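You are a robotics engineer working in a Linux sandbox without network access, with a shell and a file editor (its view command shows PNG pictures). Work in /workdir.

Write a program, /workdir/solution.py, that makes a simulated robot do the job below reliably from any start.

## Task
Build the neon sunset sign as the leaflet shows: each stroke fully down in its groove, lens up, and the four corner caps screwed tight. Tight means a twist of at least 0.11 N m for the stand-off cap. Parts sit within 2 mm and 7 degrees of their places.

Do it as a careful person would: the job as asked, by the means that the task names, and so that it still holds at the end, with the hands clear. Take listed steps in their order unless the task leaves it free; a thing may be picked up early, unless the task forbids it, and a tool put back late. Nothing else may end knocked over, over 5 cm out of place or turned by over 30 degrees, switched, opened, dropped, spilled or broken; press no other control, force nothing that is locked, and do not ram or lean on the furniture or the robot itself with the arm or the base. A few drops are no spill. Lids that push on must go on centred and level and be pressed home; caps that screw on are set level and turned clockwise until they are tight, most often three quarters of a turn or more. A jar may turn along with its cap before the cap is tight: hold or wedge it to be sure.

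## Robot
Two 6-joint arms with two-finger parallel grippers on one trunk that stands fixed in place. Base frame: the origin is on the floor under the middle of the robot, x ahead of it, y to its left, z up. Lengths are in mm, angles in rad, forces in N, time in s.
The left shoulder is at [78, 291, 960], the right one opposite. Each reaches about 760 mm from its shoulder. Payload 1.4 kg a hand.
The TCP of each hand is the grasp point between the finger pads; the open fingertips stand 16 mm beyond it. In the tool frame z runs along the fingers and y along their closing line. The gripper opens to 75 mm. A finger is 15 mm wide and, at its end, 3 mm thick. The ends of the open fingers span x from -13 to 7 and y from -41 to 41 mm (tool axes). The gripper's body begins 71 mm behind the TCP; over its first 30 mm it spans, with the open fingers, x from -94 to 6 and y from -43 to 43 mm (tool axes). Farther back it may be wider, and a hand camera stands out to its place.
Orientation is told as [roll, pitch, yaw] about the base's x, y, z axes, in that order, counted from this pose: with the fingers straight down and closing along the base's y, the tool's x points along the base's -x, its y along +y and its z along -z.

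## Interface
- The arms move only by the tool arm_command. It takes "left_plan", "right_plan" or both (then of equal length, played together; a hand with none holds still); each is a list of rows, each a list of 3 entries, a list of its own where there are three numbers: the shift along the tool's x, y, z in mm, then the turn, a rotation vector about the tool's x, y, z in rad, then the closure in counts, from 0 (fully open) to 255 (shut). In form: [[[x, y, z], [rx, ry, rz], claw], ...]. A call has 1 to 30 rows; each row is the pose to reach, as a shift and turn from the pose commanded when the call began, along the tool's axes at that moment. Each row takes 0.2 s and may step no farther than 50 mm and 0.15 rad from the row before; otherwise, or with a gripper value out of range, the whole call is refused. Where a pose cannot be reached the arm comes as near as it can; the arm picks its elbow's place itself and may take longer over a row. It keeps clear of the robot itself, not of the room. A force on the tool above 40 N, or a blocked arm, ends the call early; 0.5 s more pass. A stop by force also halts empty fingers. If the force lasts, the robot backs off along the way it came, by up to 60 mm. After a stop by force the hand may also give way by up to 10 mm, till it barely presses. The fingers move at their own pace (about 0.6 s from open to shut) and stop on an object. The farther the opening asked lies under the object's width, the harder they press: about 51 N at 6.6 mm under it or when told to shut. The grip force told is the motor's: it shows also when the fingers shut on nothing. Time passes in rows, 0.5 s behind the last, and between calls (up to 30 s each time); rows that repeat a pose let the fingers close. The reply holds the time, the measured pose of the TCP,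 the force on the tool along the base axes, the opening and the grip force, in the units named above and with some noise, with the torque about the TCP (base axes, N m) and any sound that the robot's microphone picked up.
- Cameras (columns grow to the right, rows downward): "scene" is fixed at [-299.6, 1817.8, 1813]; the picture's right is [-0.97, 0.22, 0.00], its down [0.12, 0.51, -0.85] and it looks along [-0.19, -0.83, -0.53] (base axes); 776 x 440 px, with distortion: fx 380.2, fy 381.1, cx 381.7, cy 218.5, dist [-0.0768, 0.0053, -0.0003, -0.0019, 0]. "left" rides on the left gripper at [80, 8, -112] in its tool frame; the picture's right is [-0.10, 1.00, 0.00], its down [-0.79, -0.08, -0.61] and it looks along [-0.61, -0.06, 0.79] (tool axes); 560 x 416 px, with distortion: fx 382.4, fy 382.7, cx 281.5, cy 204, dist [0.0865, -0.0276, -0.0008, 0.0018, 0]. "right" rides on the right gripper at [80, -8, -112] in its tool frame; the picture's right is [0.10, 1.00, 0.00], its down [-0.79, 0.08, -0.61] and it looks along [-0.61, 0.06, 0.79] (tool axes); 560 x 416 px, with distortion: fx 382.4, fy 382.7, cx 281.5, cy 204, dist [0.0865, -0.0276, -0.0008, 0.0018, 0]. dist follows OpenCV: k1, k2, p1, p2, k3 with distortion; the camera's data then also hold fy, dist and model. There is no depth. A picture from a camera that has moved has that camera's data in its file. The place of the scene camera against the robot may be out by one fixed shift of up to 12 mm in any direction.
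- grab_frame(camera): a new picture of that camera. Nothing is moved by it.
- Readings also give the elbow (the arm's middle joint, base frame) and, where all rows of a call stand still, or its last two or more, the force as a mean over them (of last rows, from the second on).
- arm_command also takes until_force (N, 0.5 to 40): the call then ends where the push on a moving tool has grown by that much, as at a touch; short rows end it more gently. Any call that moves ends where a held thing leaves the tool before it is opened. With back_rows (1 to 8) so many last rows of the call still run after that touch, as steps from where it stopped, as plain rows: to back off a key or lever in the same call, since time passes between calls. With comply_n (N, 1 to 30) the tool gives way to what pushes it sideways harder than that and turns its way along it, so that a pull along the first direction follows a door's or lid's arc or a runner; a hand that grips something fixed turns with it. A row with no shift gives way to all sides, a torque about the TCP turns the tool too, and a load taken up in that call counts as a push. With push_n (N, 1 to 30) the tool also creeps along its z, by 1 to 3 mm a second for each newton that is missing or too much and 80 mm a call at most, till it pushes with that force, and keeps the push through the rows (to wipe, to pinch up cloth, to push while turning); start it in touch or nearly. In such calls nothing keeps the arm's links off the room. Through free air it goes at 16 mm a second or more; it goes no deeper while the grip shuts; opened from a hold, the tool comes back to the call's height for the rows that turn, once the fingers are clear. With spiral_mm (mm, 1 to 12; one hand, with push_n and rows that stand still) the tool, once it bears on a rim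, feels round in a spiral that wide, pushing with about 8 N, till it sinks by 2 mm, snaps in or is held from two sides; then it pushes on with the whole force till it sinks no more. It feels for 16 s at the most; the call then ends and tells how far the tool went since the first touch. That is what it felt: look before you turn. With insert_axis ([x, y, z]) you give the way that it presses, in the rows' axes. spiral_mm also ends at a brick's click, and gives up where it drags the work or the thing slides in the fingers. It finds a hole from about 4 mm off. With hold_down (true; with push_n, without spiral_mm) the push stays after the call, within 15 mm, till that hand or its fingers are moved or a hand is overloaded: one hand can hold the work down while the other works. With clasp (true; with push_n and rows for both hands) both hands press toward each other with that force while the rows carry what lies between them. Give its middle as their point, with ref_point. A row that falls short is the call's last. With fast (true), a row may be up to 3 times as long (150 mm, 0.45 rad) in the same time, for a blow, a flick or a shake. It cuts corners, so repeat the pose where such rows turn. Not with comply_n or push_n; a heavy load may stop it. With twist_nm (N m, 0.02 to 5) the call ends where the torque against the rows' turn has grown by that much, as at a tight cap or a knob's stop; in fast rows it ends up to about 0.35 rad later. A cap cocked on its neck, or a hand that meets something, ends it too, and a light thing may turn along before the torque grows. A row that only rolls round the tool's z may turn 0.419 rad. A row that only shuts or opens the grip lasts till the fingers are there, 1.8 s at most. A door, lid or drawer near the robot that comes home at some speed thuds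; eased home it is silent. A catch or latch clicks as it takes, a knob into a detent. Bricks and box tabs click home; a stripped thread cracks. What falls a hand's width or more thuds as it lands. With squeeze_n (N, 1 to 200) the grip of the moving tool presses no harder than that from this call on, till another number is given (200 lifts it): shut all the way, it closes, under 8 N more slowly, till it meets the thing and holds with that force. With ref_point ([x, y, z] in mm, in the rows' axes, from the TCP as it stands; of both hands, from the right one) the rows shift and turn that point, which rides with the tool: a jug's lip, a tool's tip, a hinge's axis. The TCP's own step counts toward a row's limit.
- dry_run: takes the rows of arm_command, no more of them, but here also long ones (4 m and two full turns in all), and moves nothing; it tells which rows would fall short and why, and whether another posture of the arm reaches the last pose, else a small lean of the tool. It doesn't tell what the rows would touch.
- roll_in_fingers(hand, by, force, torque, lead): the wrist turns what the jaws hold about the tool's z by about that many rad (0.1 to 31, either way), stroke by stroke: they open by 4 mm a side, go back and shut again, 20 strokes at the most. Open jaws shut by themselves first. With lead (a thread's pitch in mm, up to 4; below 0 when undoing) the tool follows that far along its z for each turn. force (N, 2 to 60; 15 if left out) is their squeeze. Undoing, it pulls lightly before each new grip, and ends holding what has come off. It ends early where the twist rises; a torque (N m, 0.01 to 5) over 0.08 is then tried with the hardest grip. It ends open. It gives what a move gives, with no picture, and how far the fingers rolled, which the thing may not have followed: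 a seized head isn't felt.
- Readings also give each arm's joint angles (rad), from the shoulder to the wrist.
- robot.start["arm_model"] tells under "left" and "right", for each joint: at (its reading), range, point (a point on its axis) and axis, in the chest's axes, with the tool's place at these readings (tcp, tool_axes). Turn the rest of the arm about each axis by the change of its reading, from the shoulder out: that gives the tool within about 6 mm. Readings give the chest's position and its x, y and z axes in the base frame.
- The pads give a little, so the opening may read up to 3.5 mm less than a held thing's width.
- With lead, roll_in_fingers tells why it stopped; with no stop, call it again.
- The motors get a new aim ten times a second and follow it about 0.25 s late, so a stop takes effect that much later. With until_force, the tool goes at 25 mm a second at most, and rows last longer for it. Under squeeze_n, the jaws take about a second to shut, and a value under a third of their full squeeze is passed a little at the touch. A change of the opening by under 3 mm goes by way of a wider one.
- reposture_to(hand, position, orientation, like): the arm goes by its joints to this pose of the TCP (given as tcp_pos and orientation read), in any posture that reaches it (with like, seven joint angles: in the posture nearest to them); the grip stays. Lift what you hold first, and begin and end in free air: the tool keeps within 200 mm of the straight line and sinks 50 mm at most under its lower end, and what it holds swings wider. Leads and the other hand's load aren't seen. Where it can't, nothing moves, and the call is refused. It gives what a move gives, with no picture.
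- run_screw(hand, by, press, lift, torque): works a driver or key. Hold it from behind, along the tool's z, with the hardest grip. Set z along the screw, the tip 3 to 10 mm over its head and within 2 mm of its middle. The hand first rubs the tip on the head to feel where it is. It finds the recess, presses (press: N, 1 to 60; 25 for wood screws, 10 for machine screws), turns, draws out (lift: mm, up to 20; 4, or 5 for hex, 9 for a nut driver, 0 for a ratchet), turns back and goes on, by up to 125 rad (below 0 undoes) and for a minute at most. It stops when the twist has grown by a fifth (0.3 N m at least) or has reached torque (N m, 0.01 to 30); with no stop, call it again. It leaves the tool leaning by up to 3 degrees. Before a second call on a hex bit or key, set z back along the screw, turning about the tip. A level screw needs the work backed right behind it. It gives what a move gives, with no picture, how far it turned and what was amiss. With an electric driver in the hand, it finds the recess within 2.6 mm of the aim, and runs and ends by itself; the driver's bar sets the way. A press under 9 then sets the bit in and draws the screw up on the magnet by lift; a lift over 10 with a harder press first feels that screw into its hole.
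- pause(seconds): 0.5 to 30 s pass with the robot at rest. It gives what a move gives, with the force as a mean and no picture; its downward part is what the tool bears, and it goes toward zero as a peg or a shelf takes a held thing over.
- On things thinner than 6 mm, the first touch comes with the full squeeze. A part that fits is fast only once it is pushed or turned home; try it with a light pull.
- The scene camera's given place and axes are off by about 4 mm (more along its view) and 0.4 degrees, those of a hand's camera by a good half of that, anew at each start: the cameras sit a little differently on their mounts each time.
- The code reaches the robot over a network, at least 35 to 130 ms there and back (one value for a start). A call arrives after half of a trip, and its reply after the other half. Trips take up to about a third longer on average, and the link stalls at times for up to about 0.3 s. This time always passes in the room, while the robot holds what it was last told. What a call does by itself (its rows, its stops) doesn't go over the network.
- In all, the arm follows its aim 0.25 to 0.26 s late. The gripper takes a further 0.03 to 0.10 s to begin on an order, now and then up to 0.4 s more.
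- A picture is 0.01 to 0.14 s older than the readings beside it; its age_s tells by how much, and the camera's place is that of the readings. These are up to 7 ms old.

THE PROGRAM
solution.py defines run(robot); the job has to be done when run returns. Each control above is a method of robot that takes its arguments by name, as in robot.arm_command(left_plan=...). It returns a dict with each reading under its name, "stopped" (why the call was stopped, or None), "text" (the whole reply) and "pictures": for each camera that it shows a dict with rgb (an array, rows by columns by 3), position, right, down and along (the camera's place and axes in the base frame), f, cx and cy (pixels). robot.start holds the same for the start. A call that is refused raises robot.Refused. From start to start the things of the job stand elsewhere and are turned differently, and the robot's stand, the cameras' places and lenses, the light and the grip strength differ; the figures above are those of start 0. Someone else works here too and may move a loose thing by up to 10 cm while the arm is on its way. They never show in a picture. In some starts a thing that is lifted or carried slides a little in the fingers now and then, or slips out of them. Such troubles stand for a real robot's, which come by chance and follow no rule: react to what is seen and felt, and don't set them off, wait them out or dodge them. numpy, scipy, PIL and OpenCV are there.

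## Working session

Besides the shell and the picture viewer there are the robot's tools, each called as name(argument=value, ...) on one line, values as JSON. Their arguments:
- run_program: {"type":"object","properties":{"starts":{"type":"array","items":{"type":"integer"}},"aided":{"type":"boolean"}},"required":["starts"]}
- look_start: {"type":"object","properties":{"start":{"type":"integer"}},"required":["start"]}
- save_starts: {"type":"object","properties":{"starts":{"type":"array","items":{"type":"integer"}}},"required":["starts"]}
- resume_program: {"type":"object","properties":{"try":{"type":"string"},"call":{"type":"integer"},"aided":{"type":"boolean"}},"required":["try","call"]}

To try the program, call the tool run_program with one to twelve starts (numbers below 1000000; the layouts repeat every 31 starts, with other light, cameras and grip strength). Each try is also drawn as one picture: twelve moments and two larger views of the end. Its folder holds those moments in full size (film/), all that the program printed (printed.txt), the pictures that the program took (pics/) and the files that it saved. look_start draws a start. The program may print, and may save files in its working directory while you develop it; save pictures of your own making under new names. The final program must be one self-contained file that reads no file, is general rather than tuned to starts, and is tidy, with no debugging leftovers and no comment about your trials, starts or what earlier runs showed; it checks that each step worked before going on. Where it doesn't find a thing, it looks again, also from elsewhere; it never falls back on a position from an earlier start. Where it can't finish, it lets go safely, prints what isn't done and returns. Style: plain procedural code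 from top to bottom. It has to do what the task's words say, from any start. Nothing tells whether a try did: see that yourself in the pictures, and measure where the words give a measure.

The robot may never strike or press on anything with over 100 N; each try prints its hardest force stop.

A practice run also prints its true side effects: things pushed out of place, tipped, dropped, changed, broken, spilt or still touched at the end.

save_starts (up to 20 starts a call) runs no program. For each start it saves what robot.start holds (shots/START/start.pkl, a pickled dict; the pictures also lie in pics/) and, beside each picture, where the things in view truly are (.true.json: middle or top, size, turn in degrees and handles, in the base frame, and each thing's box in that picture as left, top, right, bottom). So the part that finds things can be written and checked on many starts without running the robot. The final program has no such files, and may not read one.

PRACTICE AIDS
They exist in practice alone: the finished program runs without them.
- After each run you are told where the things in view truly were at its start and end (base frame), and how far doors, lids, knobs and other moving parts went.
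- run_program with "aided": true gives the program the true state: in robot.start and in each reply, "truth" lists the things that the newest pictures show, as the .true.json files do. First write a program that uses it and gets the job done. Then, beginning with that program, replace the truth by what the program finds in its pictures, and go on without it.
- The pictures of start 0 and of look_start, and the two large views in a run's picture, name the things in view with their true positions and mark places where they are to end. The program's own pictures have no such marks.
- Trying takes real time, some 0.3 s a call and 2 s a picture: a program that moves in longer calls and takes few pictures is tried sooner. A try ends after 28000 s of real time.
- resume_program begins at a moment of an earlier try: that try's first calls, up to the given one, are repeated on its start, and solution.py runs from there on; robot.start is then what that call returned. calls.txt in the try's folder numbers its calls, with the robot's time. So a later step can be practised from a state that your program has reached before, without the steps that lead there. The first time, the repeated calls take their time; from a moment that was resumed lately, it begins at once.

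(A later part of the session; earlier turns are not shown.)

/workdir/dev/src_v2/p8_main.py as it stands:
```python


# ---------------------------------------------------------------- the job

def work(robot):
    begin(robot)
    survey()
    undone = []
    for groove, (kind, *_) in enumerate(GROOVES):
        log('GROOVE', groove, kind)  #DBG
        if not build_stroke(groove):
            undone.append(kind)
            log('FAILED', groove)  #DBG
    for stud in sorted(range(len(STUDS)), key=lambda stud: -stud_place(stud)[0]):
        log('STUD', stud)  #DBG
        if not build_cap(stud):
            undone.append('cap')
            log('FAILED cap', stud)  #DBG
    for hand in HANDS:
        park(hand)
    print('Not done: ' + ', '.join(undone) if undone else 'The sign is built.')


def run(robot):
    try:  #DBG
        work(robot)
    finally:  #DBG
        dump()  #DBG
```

```bash
cd /workdir/dev; ls; wc -l src/*; cat mk.sh; cat src/dbg.py; cat src/p8_main.py
```

```text
ba.pkl
ba.py
base0.py
board0.py
bview.py
cam0.py
fake.py
fitb.py
full.py
gerr.py
ins.py
kerr.py
kin0.py
ld.py
lib.py
lib_old.py
mk.sh
moved.py
oracle.py
poses0.pkl
reach.py
sheet.py
src
src_v1
src_v2
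src_v3
t.py
t1.py
t10.py
t11.py
t12.py
t13.py
t14.py
t15.py
t16.py
t17.py
t18.py
t19.py
t2.py
t20.py
t21.py
t22.py
t23.py
t24.py
t3.py
t4.py
t5.py
t6.py
t7.py
t8.py
t9.py
undef.py
x_first.py
x_ins.py
x_ins2.py
x_main.py
x_servo.py
x_survey.py
    33 src/dbg.py
   357 src/p1_geom.py
   265 src/p2_board.py
   233 src/p3_parts.py
   141 src/p4_motion.py
   443 src/p5_plan.py
   115 src/p6_survey.py
   127 src/p7_a_look.py
   265 src/p7_b_handle.py
   161 src/p7_c_board.py
   137 src/p7_d_stroke.py
   137 src/p7_e_cap.py
    43 src/p8_main.py
  2457 total
#!/bin/bash
# usage: mk.sh main.py  -> builds solution.py and dev/lib.py
cd /workdir/dev
cat src/p[1-7]_*.py src/dbg.py > lib.py
cat lib.py ${1:-src/p8_main.py} > ../solution.py

import pickle, time, copy  #DBG
VIEWS = []  #DBG
TRACE = []  #DBG
def log(*a):  #DBG
    line = ' '.join(str(x) for x in ['[%.0f c%d v%d]' % (WORLD.get('time', 0), WORLD.get('calls', 0), len(VIEWS) - 1)] + [np.round(x, 2).tolist() if isinstance(x, (np.ndarray, float, np.floating)) else x for x in a])  #DBG
    open('log.txt', 'a').write(line + '\n')  #DBG
def trace(tag, reply, plans):  #DBG
    TRACE.append((tag, {k: v for k, v in reply.items() if k not in ('pictures', 'truth')}, {h: ARM[h]['aim'].copy() for h in HANDS}))  #DBG
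    WORLD['calls'] = WORLD.get('calls', 0) + 1  #DBG
    extra = [l for l in reply['text'].split('\n') if l and not l.startswith(('left_', 'right_', 'chest', 't:', 'stops so far')) and 'joints allow' not in l]  #DBG
    if extra: log('TEXT', *extra)  #DBG
def snapshot():  #DBG
    return copy.deepcopy(dict(arm={h: dict(ARM[h], held=ARM[h]['held'] and dict(ARM[h]['held'], view=None)) for h in HANDS}, world={k: v for k, v in WORLD.items() if k not in ('robot', 'table', 'unseen', 'fixtures', 'misses', 'reply', 'truth', 'views')}))  #DBG
def keep_view(view, picture):  #DBG
    WORLD['calls'] = WORLD.get('calls', 0) + 1  #DBG
    view['n'] = len(VIEWS)  #DBG
    s = snapshot()  #DBG
    for h in HANDS: s['arm'][h]['sights'] = [0] * len(s['arm'][h]['sights'])  #DBG
    VIEWS.append(dict(hand=view['hand'], joints=view['joints'], width=view['width'], picture={k: v for k, v in picture.items() if k != 'rgb'}, state=s, truth=WORLD.get('truth')))  #DBG
def dump():  #DBG
    pickle.dump(dict(views=VIEWS, trace=TRACE, arm={h: dict(ARM[h], held=None) for h in HANDS}, world={k: v for k, v in WORLD.items() if k not in ('robot', 'views')}), open('dump.pkl', 'wb'))  #DBG
def off_seat(T, groove, board=None):  #DBG
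    d = inverse((WORLD['board'] if board is None else board) @ seat_of(groove)) @ T  #DBG
    if d[0, 0] < 0: d = pose(turn=(0, 0, math.pi)) @ d  #DBG
    return np.r_[d[:3, 3], np.degrees(turn_of(d))]  #DBG
def true_near(place):  #DBG
    things = [t for t in WORLD.get('truth') or [] if 'board' not in t['name']]  #DBG
    t = min(things, key=lambda t: norm(np.array(t['centre']) - place), default=None)  #DBG
    return t and (t['name'], t['centre'], t.get('yaw'), t.get('tilt'), t.get('foot_top_z'))  #DBG
def true_board():  #DBG
    return [(t['centre'][:2], t['yaw']) for t in WORLD.get('truth') or [] if 'board' in t['name']]  #DBG
TUNE = dict(N=2.5, push=2.5, along=2.8, light=1.0, yaw=1.5, stir=2.0)  #DBG


# ---------------------------------------------------------------- the job

def rake_in_far_things():
    """While the jib is still loose, draws in what will be out of reach when its turn comes."""
    def too_far(thing):
        turn = KINDS.index(thing['kind']) if thing['kind'] in KINDS else len(KINDS)
        earlier = [other for other in WORLD['things'] if other['kind'] in KINDS[:turn]]
        return gap_to_board(WORLD['board'], thing) > 34 and not can_pick(thing, height_maps(without=earlier))

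    for _ in range(6):
        if not any(rake(thing) for thing in WORLD['things'] if too_far(thing)):
            return


def work(robot):
    begin(robot)
    survey()
    undone = []
    for groove, (kind, *_) in enumerate(GROOVES):
        log('GROOVE', groove, kind)  #DBG
        if kind == 'jib':
            rake_in_far_things()
        if not build_stroke(groove):
            undone.append(kind)
            log('FAILED', groove)  #DBG
    arrange_board()
    for stud in sorted(range(len(STUDS)), key=lambda stud: -stud_place(stud)[0]):
        log('STUD', stud)  #DBG
        if not build_cap(stud):
            undone.append('cap')
            log('FAILED cap', stud)  #DBG
    for hand in HANDS:
        park(hand)
    print('Not done: ' + ', '.join(undone) if undone else 'The sign is built.')


def run(robot):
    try:  #DBG
        work(robot)
    finally:  #DBG
        dump()  #DBG
```

```bash
cd /workdir/dev; cat src/p7_b_handle.py
```

```text
# ---------------------------------------------------------------- picking up and putting down

def holding(hand):
    held = ARM[hand]['held']
    return held is not None and -4.5 < ARM[hand]['width'] - GRASPS[held['kind']]['width'][held['grasp']] < 3


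def held_pose(hand):
    return tool(hand) @ ARM[hand]['held']['grip']


def held_pixels(view):
    held = ARM[view['hand']]['held']
    return silhouette(view, held['kind'], held_pose(view['hand']), 4) if held else 0


def refit(view, thing, reaches=(10, 7, 5, 3, 2)):
    """Corrects a thing's pose from close by; False if it isn't there as it was thought to be."""
    kind, T = thing['kind'], thing['pose']
    stiffness = np.diag(1 / np.square([30, 30, 1.5 if thing['askew'] else 0.7, 0.003, 0.003, 0.001 if kind == 'cap' else 1.0]))
    fit = fit_thing(view, kind, T, stiffness, reaches)
    if fit:  #DBG
        log('  refit', kind, (fit['pose'] - T)[:3, 3], math.degrees(wrap(yaw_of(fit['pose']) - yaw_of(T))), fit['hits'], fit['share'], fit['miss'])  #DBG
    if not fit or fit['share'] < 0.35:
        return False
    if kind == 'ray' and fit['miss'] > 0.6:
        fallen = fallen_fit(view, fit['pose'], stiffness)
        if fallen and fallen['miss'] < fit['miss'] - 0.2:
            return False
    thing['pose'] = fit['pose']
    return True


WALLS = {kind: stroke_mesh(kind, np.array([(side, z) for side in (4, -4) for z in (4, 6, 8, 10, 11)]), 0.5).reshape(-1, 3)
         for kind in LINES}


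def squared_up(kind, grip, width):
    """A thing's pose in the tool's frame once the closing pads have turned and centred it."""
    if kind not in WALLS:
        return shifted(grip, (0, -grip[1, 3], 0))
    for _ in range(2):
        x, y, z = apply(grip, WALLS[kind]).T
        touched = (z < TIP[2]) & (x < FINGER[0, 1]) & (x > np.interp(-z, -FINGER[:, 0], FINGER[:, 2])) & (np.abs(y) < width / 2 + 8)
        if touched.sum() > 3:
            points = np.c_[x, y, z][touched]
            turns = [turned(np.eye(4), angle * grip[:3, 2], points.mean(0)) for angle in np.radians(np.arange(-12, 12.1, 0.25))]
            turn = min(turns, key=lambda turn: np.ptp(apply(turn, points)[:, 1]))
            across = apply(turn, points)[:, 1]
            grip = shifted(turn @ grip, (0, -(across.max() + across.min()) / 2, 0))
    return grip


def see_grip(view):
    """Measures how the held thing lies in the fingers; it can slide there only along the pads."""
    held, at = ARM[view['hand']]['held'], true_pose(view['hand'], view['joints'])
    T, pads = at @ held['taken'], at @ pose(TIP)
    firm, slid = (fit_thing(view, held['kind'], T, stiffness_about(T, pads, spread), reaches) for spread, reaches in (
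        ((0.12, 0.2, 0.03, 0.001, 0.001, 0.002), (5, 3, 2, 2)), ((3, 0.2, 1, 0.001, 0.04, 0.004), (12, 9, 6, 4, 3, 2, 2))))
    log('  grip', *[fit and ((inverse(at) @ fit['pose'] - held['taken'])[:3, 3].round(1).tolist(), round(fit['share'], 2), round(fit['miss'], 2)) for fit in (firm, slid)])  #DBG
    if slid and slid['share'] > 0.55 and slid['miss'] < (firm['miss'] if firm else 1.5) - 0.25:
        held['grip'] = held['taken'] = inverse(at) @ slid['pose']
        log('SLID')  #DBG
    elif firm and firm['share'] > 0.4:
        held['grip'] = inverse(at) @ firm['pose']


def let_go(hand, room):
    unload(hand)
    set_grip(hand, ARM[hand]['width'] + room)
    ARM[hand]['held'] = None
    rise(hand, 38)


def find_dropped(hand):
    """Looks for the thing that this hand has lost."""
    kind, below = ARM[hand]['held']['kind'], apply(tool(hand), TIP) * [1, 1, 0] + [0, 0, TABLE_Z + 15]
    log('DROPPED', kind, below, ARM[hand]['width'])  #DBG
    ARM[hand]['held'] = None
    set_grip(hand, ARM[hand]['width'] + PICK_ROOM)
    rise(hand, 30)
    search(kind, below)


def pick(plan):
    """Takes a thing as planned; False, with what is known brought up to date, where that fails."""
    hand, thing, grasp = plan['hand'], plan['thing'], plan['grasp']
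    kind, (degrees, wider, _) = thing['kind'], SKEWS[plan['skew']]
    table, hold = GRASPS[kind], skewed(kind, grasp, degrees)
    opening = table['width'][grasp] + PICK_ROOM + wider
    park(OTHER[hand])
    travel(hand, within_reach(hand, raised(thing['pose'] @ hold, 40)), claw_for(opening))
    for height, reaches, allowed in ((40, (10, 7, 5, 3, 2), 12), (15, (6, 4, 3, 2), 5)):
        if height < 40:
            settle(hand, raised(thing['pose'] @ hold, height), 3, 5, 0.03, 2)
        view, expected = look(hand), thing['pose']
        if not refit(view, thing, reaches):
            forget(thing)
            if not take_in(view, kind):
                search(kind, expected[:3, 3])
            return False
        if norm((thing['pose'] - expected)[:3, 3]) > allowed or abs(wrap(yaw_of(thing['pose']) - yaw_of(expected))) > 0.25:
            return False
    goal = thing['pose'] @ hold
    if settle(hand, goal, 2.2, 1.2, 0.025) or norm(miss_of(hand, goal)[0] * [1, 1, 1.6]) < 4.5:
        set_grip(hand, 0, squeeze_n=200)
    grip = squared_up(kind, inverse(tool(hand)) @ goal @ inverse(table['pose'][grasp]), table['width'][grasp])
    ARM[hand]['held'] = dict(thing, grasp=grasp, grip=grip, taken=grip)
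    log('closed', ARM[hand]['width'], WORLD['reply'][hand + '_grasp_force'], 'level', thing['pose'][2, 3], 'miss', miss_of(hand, goal)[0])  #DBG
    if not holding(hand):
        blame(thing, hand, grasp)
        let_go(hand, max(4, opening - ARM[hand]['width']))
        return False
    forget(thing)
    see_grip(look(hand))
    return True


def carry(hand, T):
    """Brings the held thing to the pose T; False, after a search for it, if it is lost on the way."""
    park(OTHER[hand])
    for _ in range(2):
        if travel(hand, within_reach(hand, T @ inverse(ARM[hand]['held']['grip']))) or not holding(hand):
            break
    if not holding(hand):
        find_dropped(hand)
    return holding(hand)


def put_down(hand, place):
    """Sets the held thing down on the table."""
    held = ARM[hand]['held']
    if not carry(hand, raised(place, 9)):
        return
    see_grip(look(hand))
    goal, lag = place @ inverse(held['grip']), lag_of(hand)
    drive(hand, [pushing(hand, raised(goal, height), apply(goal, TIP), (0, 0, -force), lag)
                 for height, force in ((5, 0), (2, 0), (-1, 0.5), (-3, 1.2), (-3, 1.2))])
    log('DOWN', held['kind'], (held_pose(hand) - place)[:3, 3])  #DBG
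    thing = dict(new_thing(held['kind'], levelled(held_pose(hand), TABLE_Z)), moves=held['moves'] + 1, troubles=held['troubles'])
    let_go(hand, PICK_ROOM)
    WORLD['things'].append(thing)


def any_grasp(kind):
    return {hand: GRASPS[kind]['cost'] for hand in HANDS}


def set_aside(hand, onward=None):
    """Puts the held thing on a free place, from where it can be taken by a grasp of low onward cost."""
    held = ARM[hand]['held']
    grasps = np.arange(len(GRASPS[held['kind']]['cost']))
    first = {other: np.where((grasps == held['grasp']) & (other == hand), 0, np.inf) for other in HANDS}
    plan = staging_plan(held, first, onward or any_grasp(held['kind'])) or staging_plan(held, first, first)
    put_down(hand, plan['place'] if plan else held['pose'])


def move_away(thing, avoid):
    """Takes a thing to a place outside of an area of the map; False if no way to do that is seen."""
    maps = height_maps()
    picks = {hand: pick_costs(hand, thing, maps) for hand in HANDS}
    plan = staging_plan(thing, {hand: picks[hand][0] for hand in HANDS}, any_grasp(thing['kind']), avoid)
    log('AWAY', thing['kind'], thing['pose'][:2, 3], plan and plan['place'][:2, 3])  #DBG
    if plan and pick(dict(plan, thing=thing, skew=picks[plan['hand']][1][plan['grasp']])):
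        put_down(plan['hand'], plan['place'])
    return plan is not None


def can_pick(thing, maps):
    return any(np.isfinite(pick_costs(hand, thing, maps)[0]).any() for hand in HANDS)


def stand_up(thing):
    """Takes a fallen ray by its ends and sets it on its foot; False if it can't be taken."""
    flip, for_flip = flat_pose(0, 0, 0, math.pi), 0.0
    stiffness = np.diag(1 / np.square([30, 30, 1.0, 0.003, 0.003, 1.0]))
    for _, view in zip(range(3), close_views(nearer_hand(thing['pose'][:3, 3]), thing['pose'], (0, 180))):
        upright = fit_thing(view, 'ray', thing['pose'], stiffness, (10, 7, 5, 3, 2))
        fits = [fit_thing(view, 'fallen ray', thing['pose'] @ T, stiffness, (10, 7, 5, 3, 2)) for T in (np.eye(4), flip)]
        log('  fallen', upright and upright['miss'], [fit and fit['miss'] for fit in fits], true_near(thing['pose'][:3, 3]))  #DBG
        if not all(fits) or min(fit['miss'] for fit in fits) > min(0.85, upright['miss'] if upright else 1):
            forget(thing)
            return take_in(view, 'ray') or search('ray', thing['pose'][:3, 3])
        thing['pose'], for_flip = fits[0]['pose'], for_flip + fits[0]['miss'] - fits[1]['miss']
        if abs(for_flip) > 0.25:
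            break
    thing['pose'] = thing['pose'] @ (flip if for_flip > 0 else np.eye(4))
    maps = height_maps()
    costs = {hand: pick_costs(hand, thing, maps)[0] for hand in HANDS}
    hand = min(HANDS, key=lambda hand: costs[hand].min())
    log('STAND UP', hand, costs[hand])  #DBG
    if not np.isfinite(costs[hand].min()):
        return False
    if pick({'hand': hand, 'thing': thing, 'grasp': costs[hand].argmin(), 'skew': 0}):
        table, now = GRASPS['ray'], inverse(ARM[hand]['held']['grip'] @ FALL)
        grasp = np.argmin(((table['pose'] - now)[:, :3, :3] ** 2).sum((1, 2)))
        grip = ARM[hand]['held']['grip'] @ FALL
        ARM[hand]['held'] = dict(new_thing('ray', levelled(thing['pose'], TABLE_Z)), grasp=grasp, grip=grip, taken=grip)
        rise(hand, 40)
        set_aside(hand)
    return True


# ---------------------------------------------------------------- raking in what lies too far off

RAKE_STROKE = 75.0
# The jib's corner, with x along its long side and its foot turned back toward y.
HOOK = flat_pose(*-LINE_MIDDLES['jib'], 0, math.atan2(*-LINES['jib'][0][::-1]))


def raking_ways(hand, thing, maps):
    """For each grasp of the jib the cost of hooking it behind a thing, and the jib's pose for that."""
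    table, line = GRASPS['jib'], apply(thing['pose'], MESHES[thing['kind']].mean(1)) * [1, 1, 0]
    middle, points = line.mean(0), line[3:-3:2] if len(line) > 8 else line[:1]
    outward = math.atan2(*(middle - SHOULDER[hand])[1::-1])
    entries = [(flat_pose(*point[:2], TABLE_Z + 3, outward + turn) @ pose((0.67 * aside + short, -aside, 0)) @ inverse(HOOK),
                norm(point - middle) / 25 + aside / 30 + short / 30 + abs(turn))
               for point in points for turn in np.radians([-30, -20, -10, 0, 10, 20, 30])
               for aside in (14, 18, 22, 26, 30) for short in (14, 20, 26, 32)]
    poses, penalties = map(np.array, zip(*entries))
    outline = stroke_mesh('jib', np.array([[8.0, 0], [4, 0], [0, 0], [-4, 0], [-8, 0]])).reshape(-1, 3)
    free = clearance(maps[:1] * 2, poses, (outline, outline + [0, 0, 4])) > 1
    poses, penalties = poses[free], penalties[free]
    costs, places = np.full(len(table['cost']), np.inf), np.zeros(table['pose'].shape)
    holds = inverse(HOOK) @ table['pose']
    for grasp in np.nonzero((holds[:, 0, 3] < -45) & (holds[:, 0, 2] > 0.5) & free.any())[0]:
        total = penalties + pose_costs(hand, poses @ table['pose'][grasp], np.full(len(poses), 12), maps)
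        costs[grasp], places[grasp] = total.min(), poses[total.argmin()]
    return costs, places


def rake(thing):
    """Draws a thing nearer, with the loose jib for a hook; False where that can't be done."""
    def finish(hand, _):
        return raking_ways(hand, thing, height_maps(without=known('jib')))[0] - 3

    if thing['kind'] == 'jib' or not known('jib') or not any(np.isfinite(finish(hand, None)).any() for hand in HANDS):
        return False
    hand = fetch('jib', finish)
    if hand is None:
        return False
    held, seen = ARM[hand]['held'], thing['pose']
    place = raking_ways(hand, thing, height_maps())[1][held['grasp']]
    log('RAKE', thing['kind'], seen[:2, 3], place[:3, 3])  #DBG
    pull = RAKE_STROKE * unit((SHOULDER[hand] - seen[:3, 3]) * [1, 1, 0])
    if carry(hand, raised(place, 24)):
        view = look(hand)
        see_grip(view)
        refit(dict(view, free=view['free'] & (1 - held_pixels(view))), thing)
        goal = shifted(place, (thing['pose'] - seen)[:3, 3]) @ inverse(held['grip'])
        settle(hand, within_reach(hand, goal), 3, 2.5, 0.03, 3)
        look(hand)  #DBG
        lag = lag_of(hand)
        drive(hand, [pushing(hand, shifted(goal, share * pull), goal[:3, 3], np.zeros(3), lag)
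                     for share in np.linspace(0.1, 1, 10)])
        look(hand)  #DBG
        drive(hand, [shifted(aim(hand), -0.08 * pull)])
        rise(hand, 35)
        thing['pose'] = shifted(thing['pose'], 0.8 * pull)
        set_aside(hand)
        forget(thing)
        search(thing['kind'], thing['pose'][:3, 3])
    return True
```

```bash
cd /workdir/dev; cat src/p7_d_stroke.py src/p7_e_cap.py
```

```text
# ---------------------------------------------------------------- setting a stroke in

# Where the lead comes down, along the groove from its end and across it.
TAPS = [(-3, 0), (-3.5, -2.3), (-3.5, 2.3), (-5.5, 0)]


def press_in(hand, way):
    """From above its groove, taps a stroke's lead in and then lowers the rest; True if it went down."""
    held, side = ARM[hand]['held'], way['side']
    mouth, end = raised(WORLD['board'] @ way['seat'] @ way['frame'], GROOVE_DEPTH), way['frame'][:3, 3]
    N, push, along, wag = TUNE['N'], TUNE['push'], TUNE['along'], math.radians(TUNE['yaw'])

    def lead_place():
        T = inverse(mouth) @ held_pose(hand) @ way['frame']
        return T[:3, 3] - [0, 0, FOOT_HALF_WIDTH * abs(T[2, 1])]

    def step(place, force=(0, 0, 0), share=1.0, yaw=0.0):
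        T = led_in(way, place, share, yaw)
        at = T @ inverse(held['grip'])
        return pushing(hand, at, apply(T, end) if share else apply(at, TIP), mouth[:3, :3] @ force, lag)

    def note(tag):  #DBG
        log('  I', tag, lead_place(), np.degrees(turn_of(inverse(mouth) @ held_pose(hand) @ way['frame'])))  #DBG

    rim = 0.0
    for x, y in TAPS:
        y = side * (y - 6 * way['roll'])
        lag = lag_of(hand) if lead_place()[2] > rim + 2 else lag
        drive(hand, [step((x, y, rim + height)) for height in (5, 4, 3.3, 3)])
        note('near')  #DBG
        lag = lag_of(hand)
        drive(hand, [step((x, y, rim + 3 - 6 * share), (0, 0, -N * share ** 2)) for share in (0.3, 0.6, 0.85, 1)]
              + [step((x, y + side * max(share, 0), rim - 4), (0, side * share * push, -N))
                 for share in ((0, 0.5, 1, 1, 0.3) if way['roll'] else (0.6, 0, -0.6, 0, 0))])
        note('tap')  #DBG
        if lead_place()[2] < rim - 2.6:
            break
        rim = max(rim, lead_place()[2] - 0.5)
        drive(hand, [step((x, y, height)) for height in (rim, rim + 3)])
    else:
        return False
    (x, y, floor), sunk = lead_place(), rim - 1.9
    drive(hand, [step((x + share * (0.5 - x), y / 2, floor), (share * along, across * side, -TUNE['light']))
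                 for share, across in ((0.3, 0.5), (0.7, 1), (1, 0), (1, -1), (1, 0), (1, 1), (1, 0))])
    note('along')  #DBG
    shares = (0.88, 0.76, 0.65, 0.55, 0.46, 0.38, 0.31, 0.25, 0.2, 0.15, 0.11, 0.07, 0.04, 0.02, 0.01, 0.01)
    drive(hand, [step((0.5, 0, floor), (along, 1.2 * math.cos(turn), -1.5 - 2 * (1 - share)), share, wag * math.sin(turn))
                 for share, turn in zip(shares, np.arange(1, 17) * math.pi / 2)])
    note('level')  #DBG
    for wider in (1, 2):
        turns = np.arange(12) * math.pi / 3
        sizes = np.minimum(1, np.minimum(turns + 0.6, turns[-1] - turns) / 2)
        drive(hand, [step((0, 0, floor), (3 * size * math.cos(turn), 3 * size * math.sin(turn), -2.5 - 0.35 * turn), 0,
                          wider * size * wag * math.sin(1.5 * turn)) for size, turn in zip(sizes, turns)])
        note('final')  #DBG
        if lead_place()[2] < floor + 1.3:
            break
    return lead_place()[2] < sunk and holding(hand)


def seat_offset(view, groove):
    """How far a stroke appears from its seat at the most; None where the view doesn't tell."""
    kind, seat = GROOVES[groove][0], seat_of(groove)
    if not see_board(view, (WORLD['board'] @ seat)[:3, 3], silhouette(view, kind, WORLD['board'] @ seat, 7)):
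        return None
    T, line = WORLD['board'] @ seat, MESHES[kind][:, 5]
    fit = fit_thing(view, kind, T, np.diag(1 / np.square([5, 5, 0.02, 0.001, 0.001, 0.2])), (8, 5, 3, 2), sunk=True)
    offset = norm(apply(fit['pose'], line) - apply(T, line)).max() if fit and fit['share'] > 0.3 else np.inf
    log('  offset', groove, offset, fit and (fit['hits'], round(float(fit['share']), 2)), true_near(T[:3, 3]))  #DBG
    return offset


def is_seated(hand, groove):
    """Looks from up to four sides whether a stroke is down in its groove."""
    offsets = []
    for _, view in zip(range(4), close_views(hand, WORLD['board'] @ seat_of(groove), (90, -90))):
        offset = seat_offset(view, groove)
        offsets += [] if offset is None else [offset]
        if offsets and (offsets[0] < 1.4 or len(offsets) > 1 and max(offsets) < 2.0):
            return True
        if len(offsets) == 3 or len(offsets) == 2 and min(offsets) > 2.5:
            break
    return not offsets or np.median(offsets) < 2.0


def try_groove(hand, groove):
    """Tries the best ways into a groove with the held stroke; True if it is down."""
    ways, costs = ways_into(groove), way_costs(hand, groove, [ARM[hand]['held']['grasp']], height_maps())[:, 0]
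    for _ in range(2):
        way = ways[np.argmin(costs)]
        log('WAY', groove, round(math.degrees(yaw_of(way['frame']))), way['side'], round(math.degrees(way['pitch'])), round(math.degrees(way['roll'])), costs.min(), TUNE)  #DBG
        costs[np.argmin(costs)] += 1.2
        if not hover(hand, lambda: led_in(way, (-3, 0, 12))):
            return False
        log('  joints', ARM[hand]['joints'])  #DBG
        if press_in(hand, way):
            return True
        log('NOT DOWN')  #DBG
        unload(hand)
    return False


def give_back(hand, finish):
    """Sets aside a held thing that wouldn't go in, to be taken afresh and in another way."""
    held, maps = ARM[hand]['held'], height_maps()
    blame(held, hand, held['grasp'])
    set_aside(hand, {other: finish(other, maps) + GRASPS[held['kind']]['cost'] + held['troubles'][other] for other in HANDS})


def note_unseated(groove):
    """Finds a stroke that lies on the board about its groove."""
    log('NOT SEATED', groove)  #DBG
    kind, seat = GROOVES[groove][0], WORLD['board'] @ seat_of(groove)
    WORLD['filled'].discard(groove)
    if not any(take_in(view, kind) for view in views_of(seat[:3, 3], 220)):
        WORLD['things'].append(new_thing(kind, raised(seat, 3), askew=True))


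def build_stroke(groove):
    def finish(hand, maps):
        return groove_costs(hand, groove, maps)

    for _ in range(5):
        hand = fetch(GROOVES[groove][0], finish)
        if hand is None:
            return False
        if try_groove(hand, groove):
            let_go(hand, RELEASE_ROOM)
            if is_seated(hand, groove):
                WORLD['filled'].add(groove)
                return True
            note_unseated(groove)
        elif holding(hand):
            give_back(hand, finish)
    return False


# ---------------------------------------------------------------- screwing a cap on

CAP_OPENING = 2 * CAP_RADIUS + 8
TIGHT_TWIST = 0.17


def press_on(hand, stud, heading):
    """Taps the held cap down over a stud; True if the stud went into it."""
    held = ARM[hand]['held']

    def goal(place):
        return flat_pose(*stud_place(stud) + place, heading - heading_of(inverse(held['grip'])))

    def cap_place():
        return held_pose(hand)[:3, 3] - stud_place(stud)

    def step(place, force=(0, 0, 0)):
        return pushing(hand, goal(place) @ inverse(held['grip']), stud_place(stud) + place, force, lag)

    run = np.linspace(-4.5, 4.5, 19)
    spots = np.dstack(np.meshgrid(run, run)).reshape(-1, 2)
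    for _ in range(2):
        if not hover(hand, lambda: goal((0, 0, STUD_HEIGHT + 12))):
            return False
        lag, odds = lag_of(hand), np.exp(-0.5 * (norm(spots) / 1.5) ** 2)
        for _ in range(9):
            x, y = spots[np.argmax(cv2.blur(odds.reshape(19, 19), (3, 3)))]
            drive(hand, [step((x, y, STUD_HEIGHT + height)) for height in (5, 4, 3.3, 3)])
            log('  C near', x, y, cap_place())  #DBG
            lag = lag_of(hand)
            drive(hand, [step((x, y, STUD_HEIGHT + 3 - 6 * share), (0, 0, -1.5 * share ** 2)) for share in (0.3, 0.6, 0.85, 1)]
                  + [step((x, y, STUD_HEIGHT - 3), (TUNE['stir'] * size * math.cos(turn), TUNE['stir'] * size * math.sin(turn), -1.5))
                     for size, turn in zip((0.6, 1, 1, 1, 1, 1, 1, 0.5, 0), np.arange(9) * math.pi / 3)])
            log('  C tap', cap_place())  #DBG
            if cap_place()[2] < STUD_HEIGHT - 2.6:
                x, y, _ = cap_place()
                drive(hand, [step((x, y, 3), (*force, -3)) for force in ((1.5, 0), (0, 1.5), (-1.5, 0), (0, -1.5), (0, 0))])
                log('  C final', cap_place())  #DBG
                if 1.5 < cap_place()[2] < STUD_HEIGHT - 3 and norm(cap_place()[:2]) < 6:
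                    return holding(hand)
                break
            odds *= 1 - 0.85 * np.exp(-0.5 * (norm(spots - cap_place()[:2]) / 1.1) ** 2)
            drive(hand, [step((x, y, STUD_HEIGHT + height)) for height in (0, 3)])
        log('NOT ON')  #DBG
        unload(hand)
    return False


def cap_pixels(view, stud):
    return silhouette(view, 'cap', pose(stud_place(stud) + [0, 0, 3]), 6)


def tighten(hand, stud):
    """Turns a cap, stroke by stroke, until two strokes running have met the twist of a tight one."""
    way = turning_way(hand, stud, height_maps())
    if way is None:
        return False
    first, last = way['middle'] + way['sweep'] / 2, way['middle'] - way['sweep'] / 2
    log('TURNING', stud, hand, np.degrees([way['tilt'], way['sweep']]))  #DBG

    def hold(heading):
        return hold_at(stud_place(stud) + [0, 0, 3], heading, way['tilt'])

    def heading():
        return way['middle'] + wrap(heading_of(tool(hand)) - way['middle'])

    def arc_to(end, step):
        return [hold(angle) for angle in np.linspace(heading(), end, math.ceil(abs(end - heading()) / step) + 2)[1:]]

    total, stops, misses, unseen = 0.0, 0, 0, 0.0
    hover(hand, lambda: raised(hold(first), 25), claw_for(CAP_OPENING + 4))
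    while stops < 2 and total < 12 * math.pi and misses < 4:
        if unseen > 7:
            view, unseen = look(hand), 0
            see_board(view, stud_place(stud), cap_pixels(view, stud))
            log('  cap', true_near(stud_place(stud)), true_board())  #DBG
        anchor(hand)
        settle(hand, hold(first), 2.5, 3.5, 0.1, 2)
        set_grip(hand, 0, squeeze_n=35)
        start, gripped = heading(), ARM[hand]['width'] > 2 * CAP_RADIUS - 5
        ran = gripped and drive(hand, arc_to(last, 0.13), twist_nm=TIGHT_TWIST)
        angle, gripped = start - heading(), ARM[hand]['width'] > 2 * CAP_RADIUS - 5
        log('TURN', ran, math.degrees(angle), math.degrees(total), miss_of(hand, hold(heading()))[0], ARM[hand]['width'], WORLD['reply'][hand + '_grasp_force'])  #DBG
        total, unseen = total + max(angle, 0.2), unseen + angle
        stops = 0 if ran or not gripped else stops + 1 if angle < 0.6 else 1
        set_grip(hand, CAP_OPENING)
        if not gripped:
            misses += 1
            rise(hand, 25)
            hover(hand, lambda: raised(hold(first), 25))
        elif stops < 2:
            drive(hand, arc_to(first, 0.28), fast=True)
    rise(hand, 38)
    return stops == 2


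def cap_height(hand, stud):
    """How high a cap's foot stands over the board; None if no cap is seen on the stud."""
    def views():
        yield look(hand)
        yield from close_views(hand, pose(stud_place(stud)), range(0, 360, 60))

    for _, view in zip(range(4), views()):
        seen = see_board(view, stud_place(stud), cap_pixels(view, stud))
        fit = fit_thing(view, 'cap', pose(stud_place(stud) + [0, 0, 2.5]),
                        np.diag(1 / np.square([0.03, 0.03, 10, 0.001, 0.001, 0.001])), (8, 5, 3, 2))
        log('  cap height', seen, fit and (round(fit['pose'][2, 3] - stud_place(stud)[2], 1), round(fit['share'], 2)), true_near(stud_place(stud)))  #DBG
        if seen and fit and fit['share'] > 0.45:
            return fit['pose'][2, 3] - stud_place(stud)[2]
    return None


def build_cap(stud):
    def finish(hand, maps):
        return stud_costs(hand, stud, maps)

    for _ in range(4):
        hand = fetch('cap', finish)
        if hand is None:
            return False
        way = turning_way(hand, stud, height_maps())
        if not (way and press_on(hand, stud, way['middle'])):
            if holding(hand):
                give_back(hand, finish)
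            continue
        let_go(hand, RELEASE_ROOM + 3)
        if cap_height(hand, stud) is None and any(take_in(view, 'cap') for view in views_of(stud_place(stud), 240)):
            continue
        for _ in range(3):
            tight, height = tighten(hand, stud), cap_height(hand, stud)
            if tight and (height is None or height < 1.6):
                break
        WORLD['capped'].add(stud)
        return tight
    return False
```

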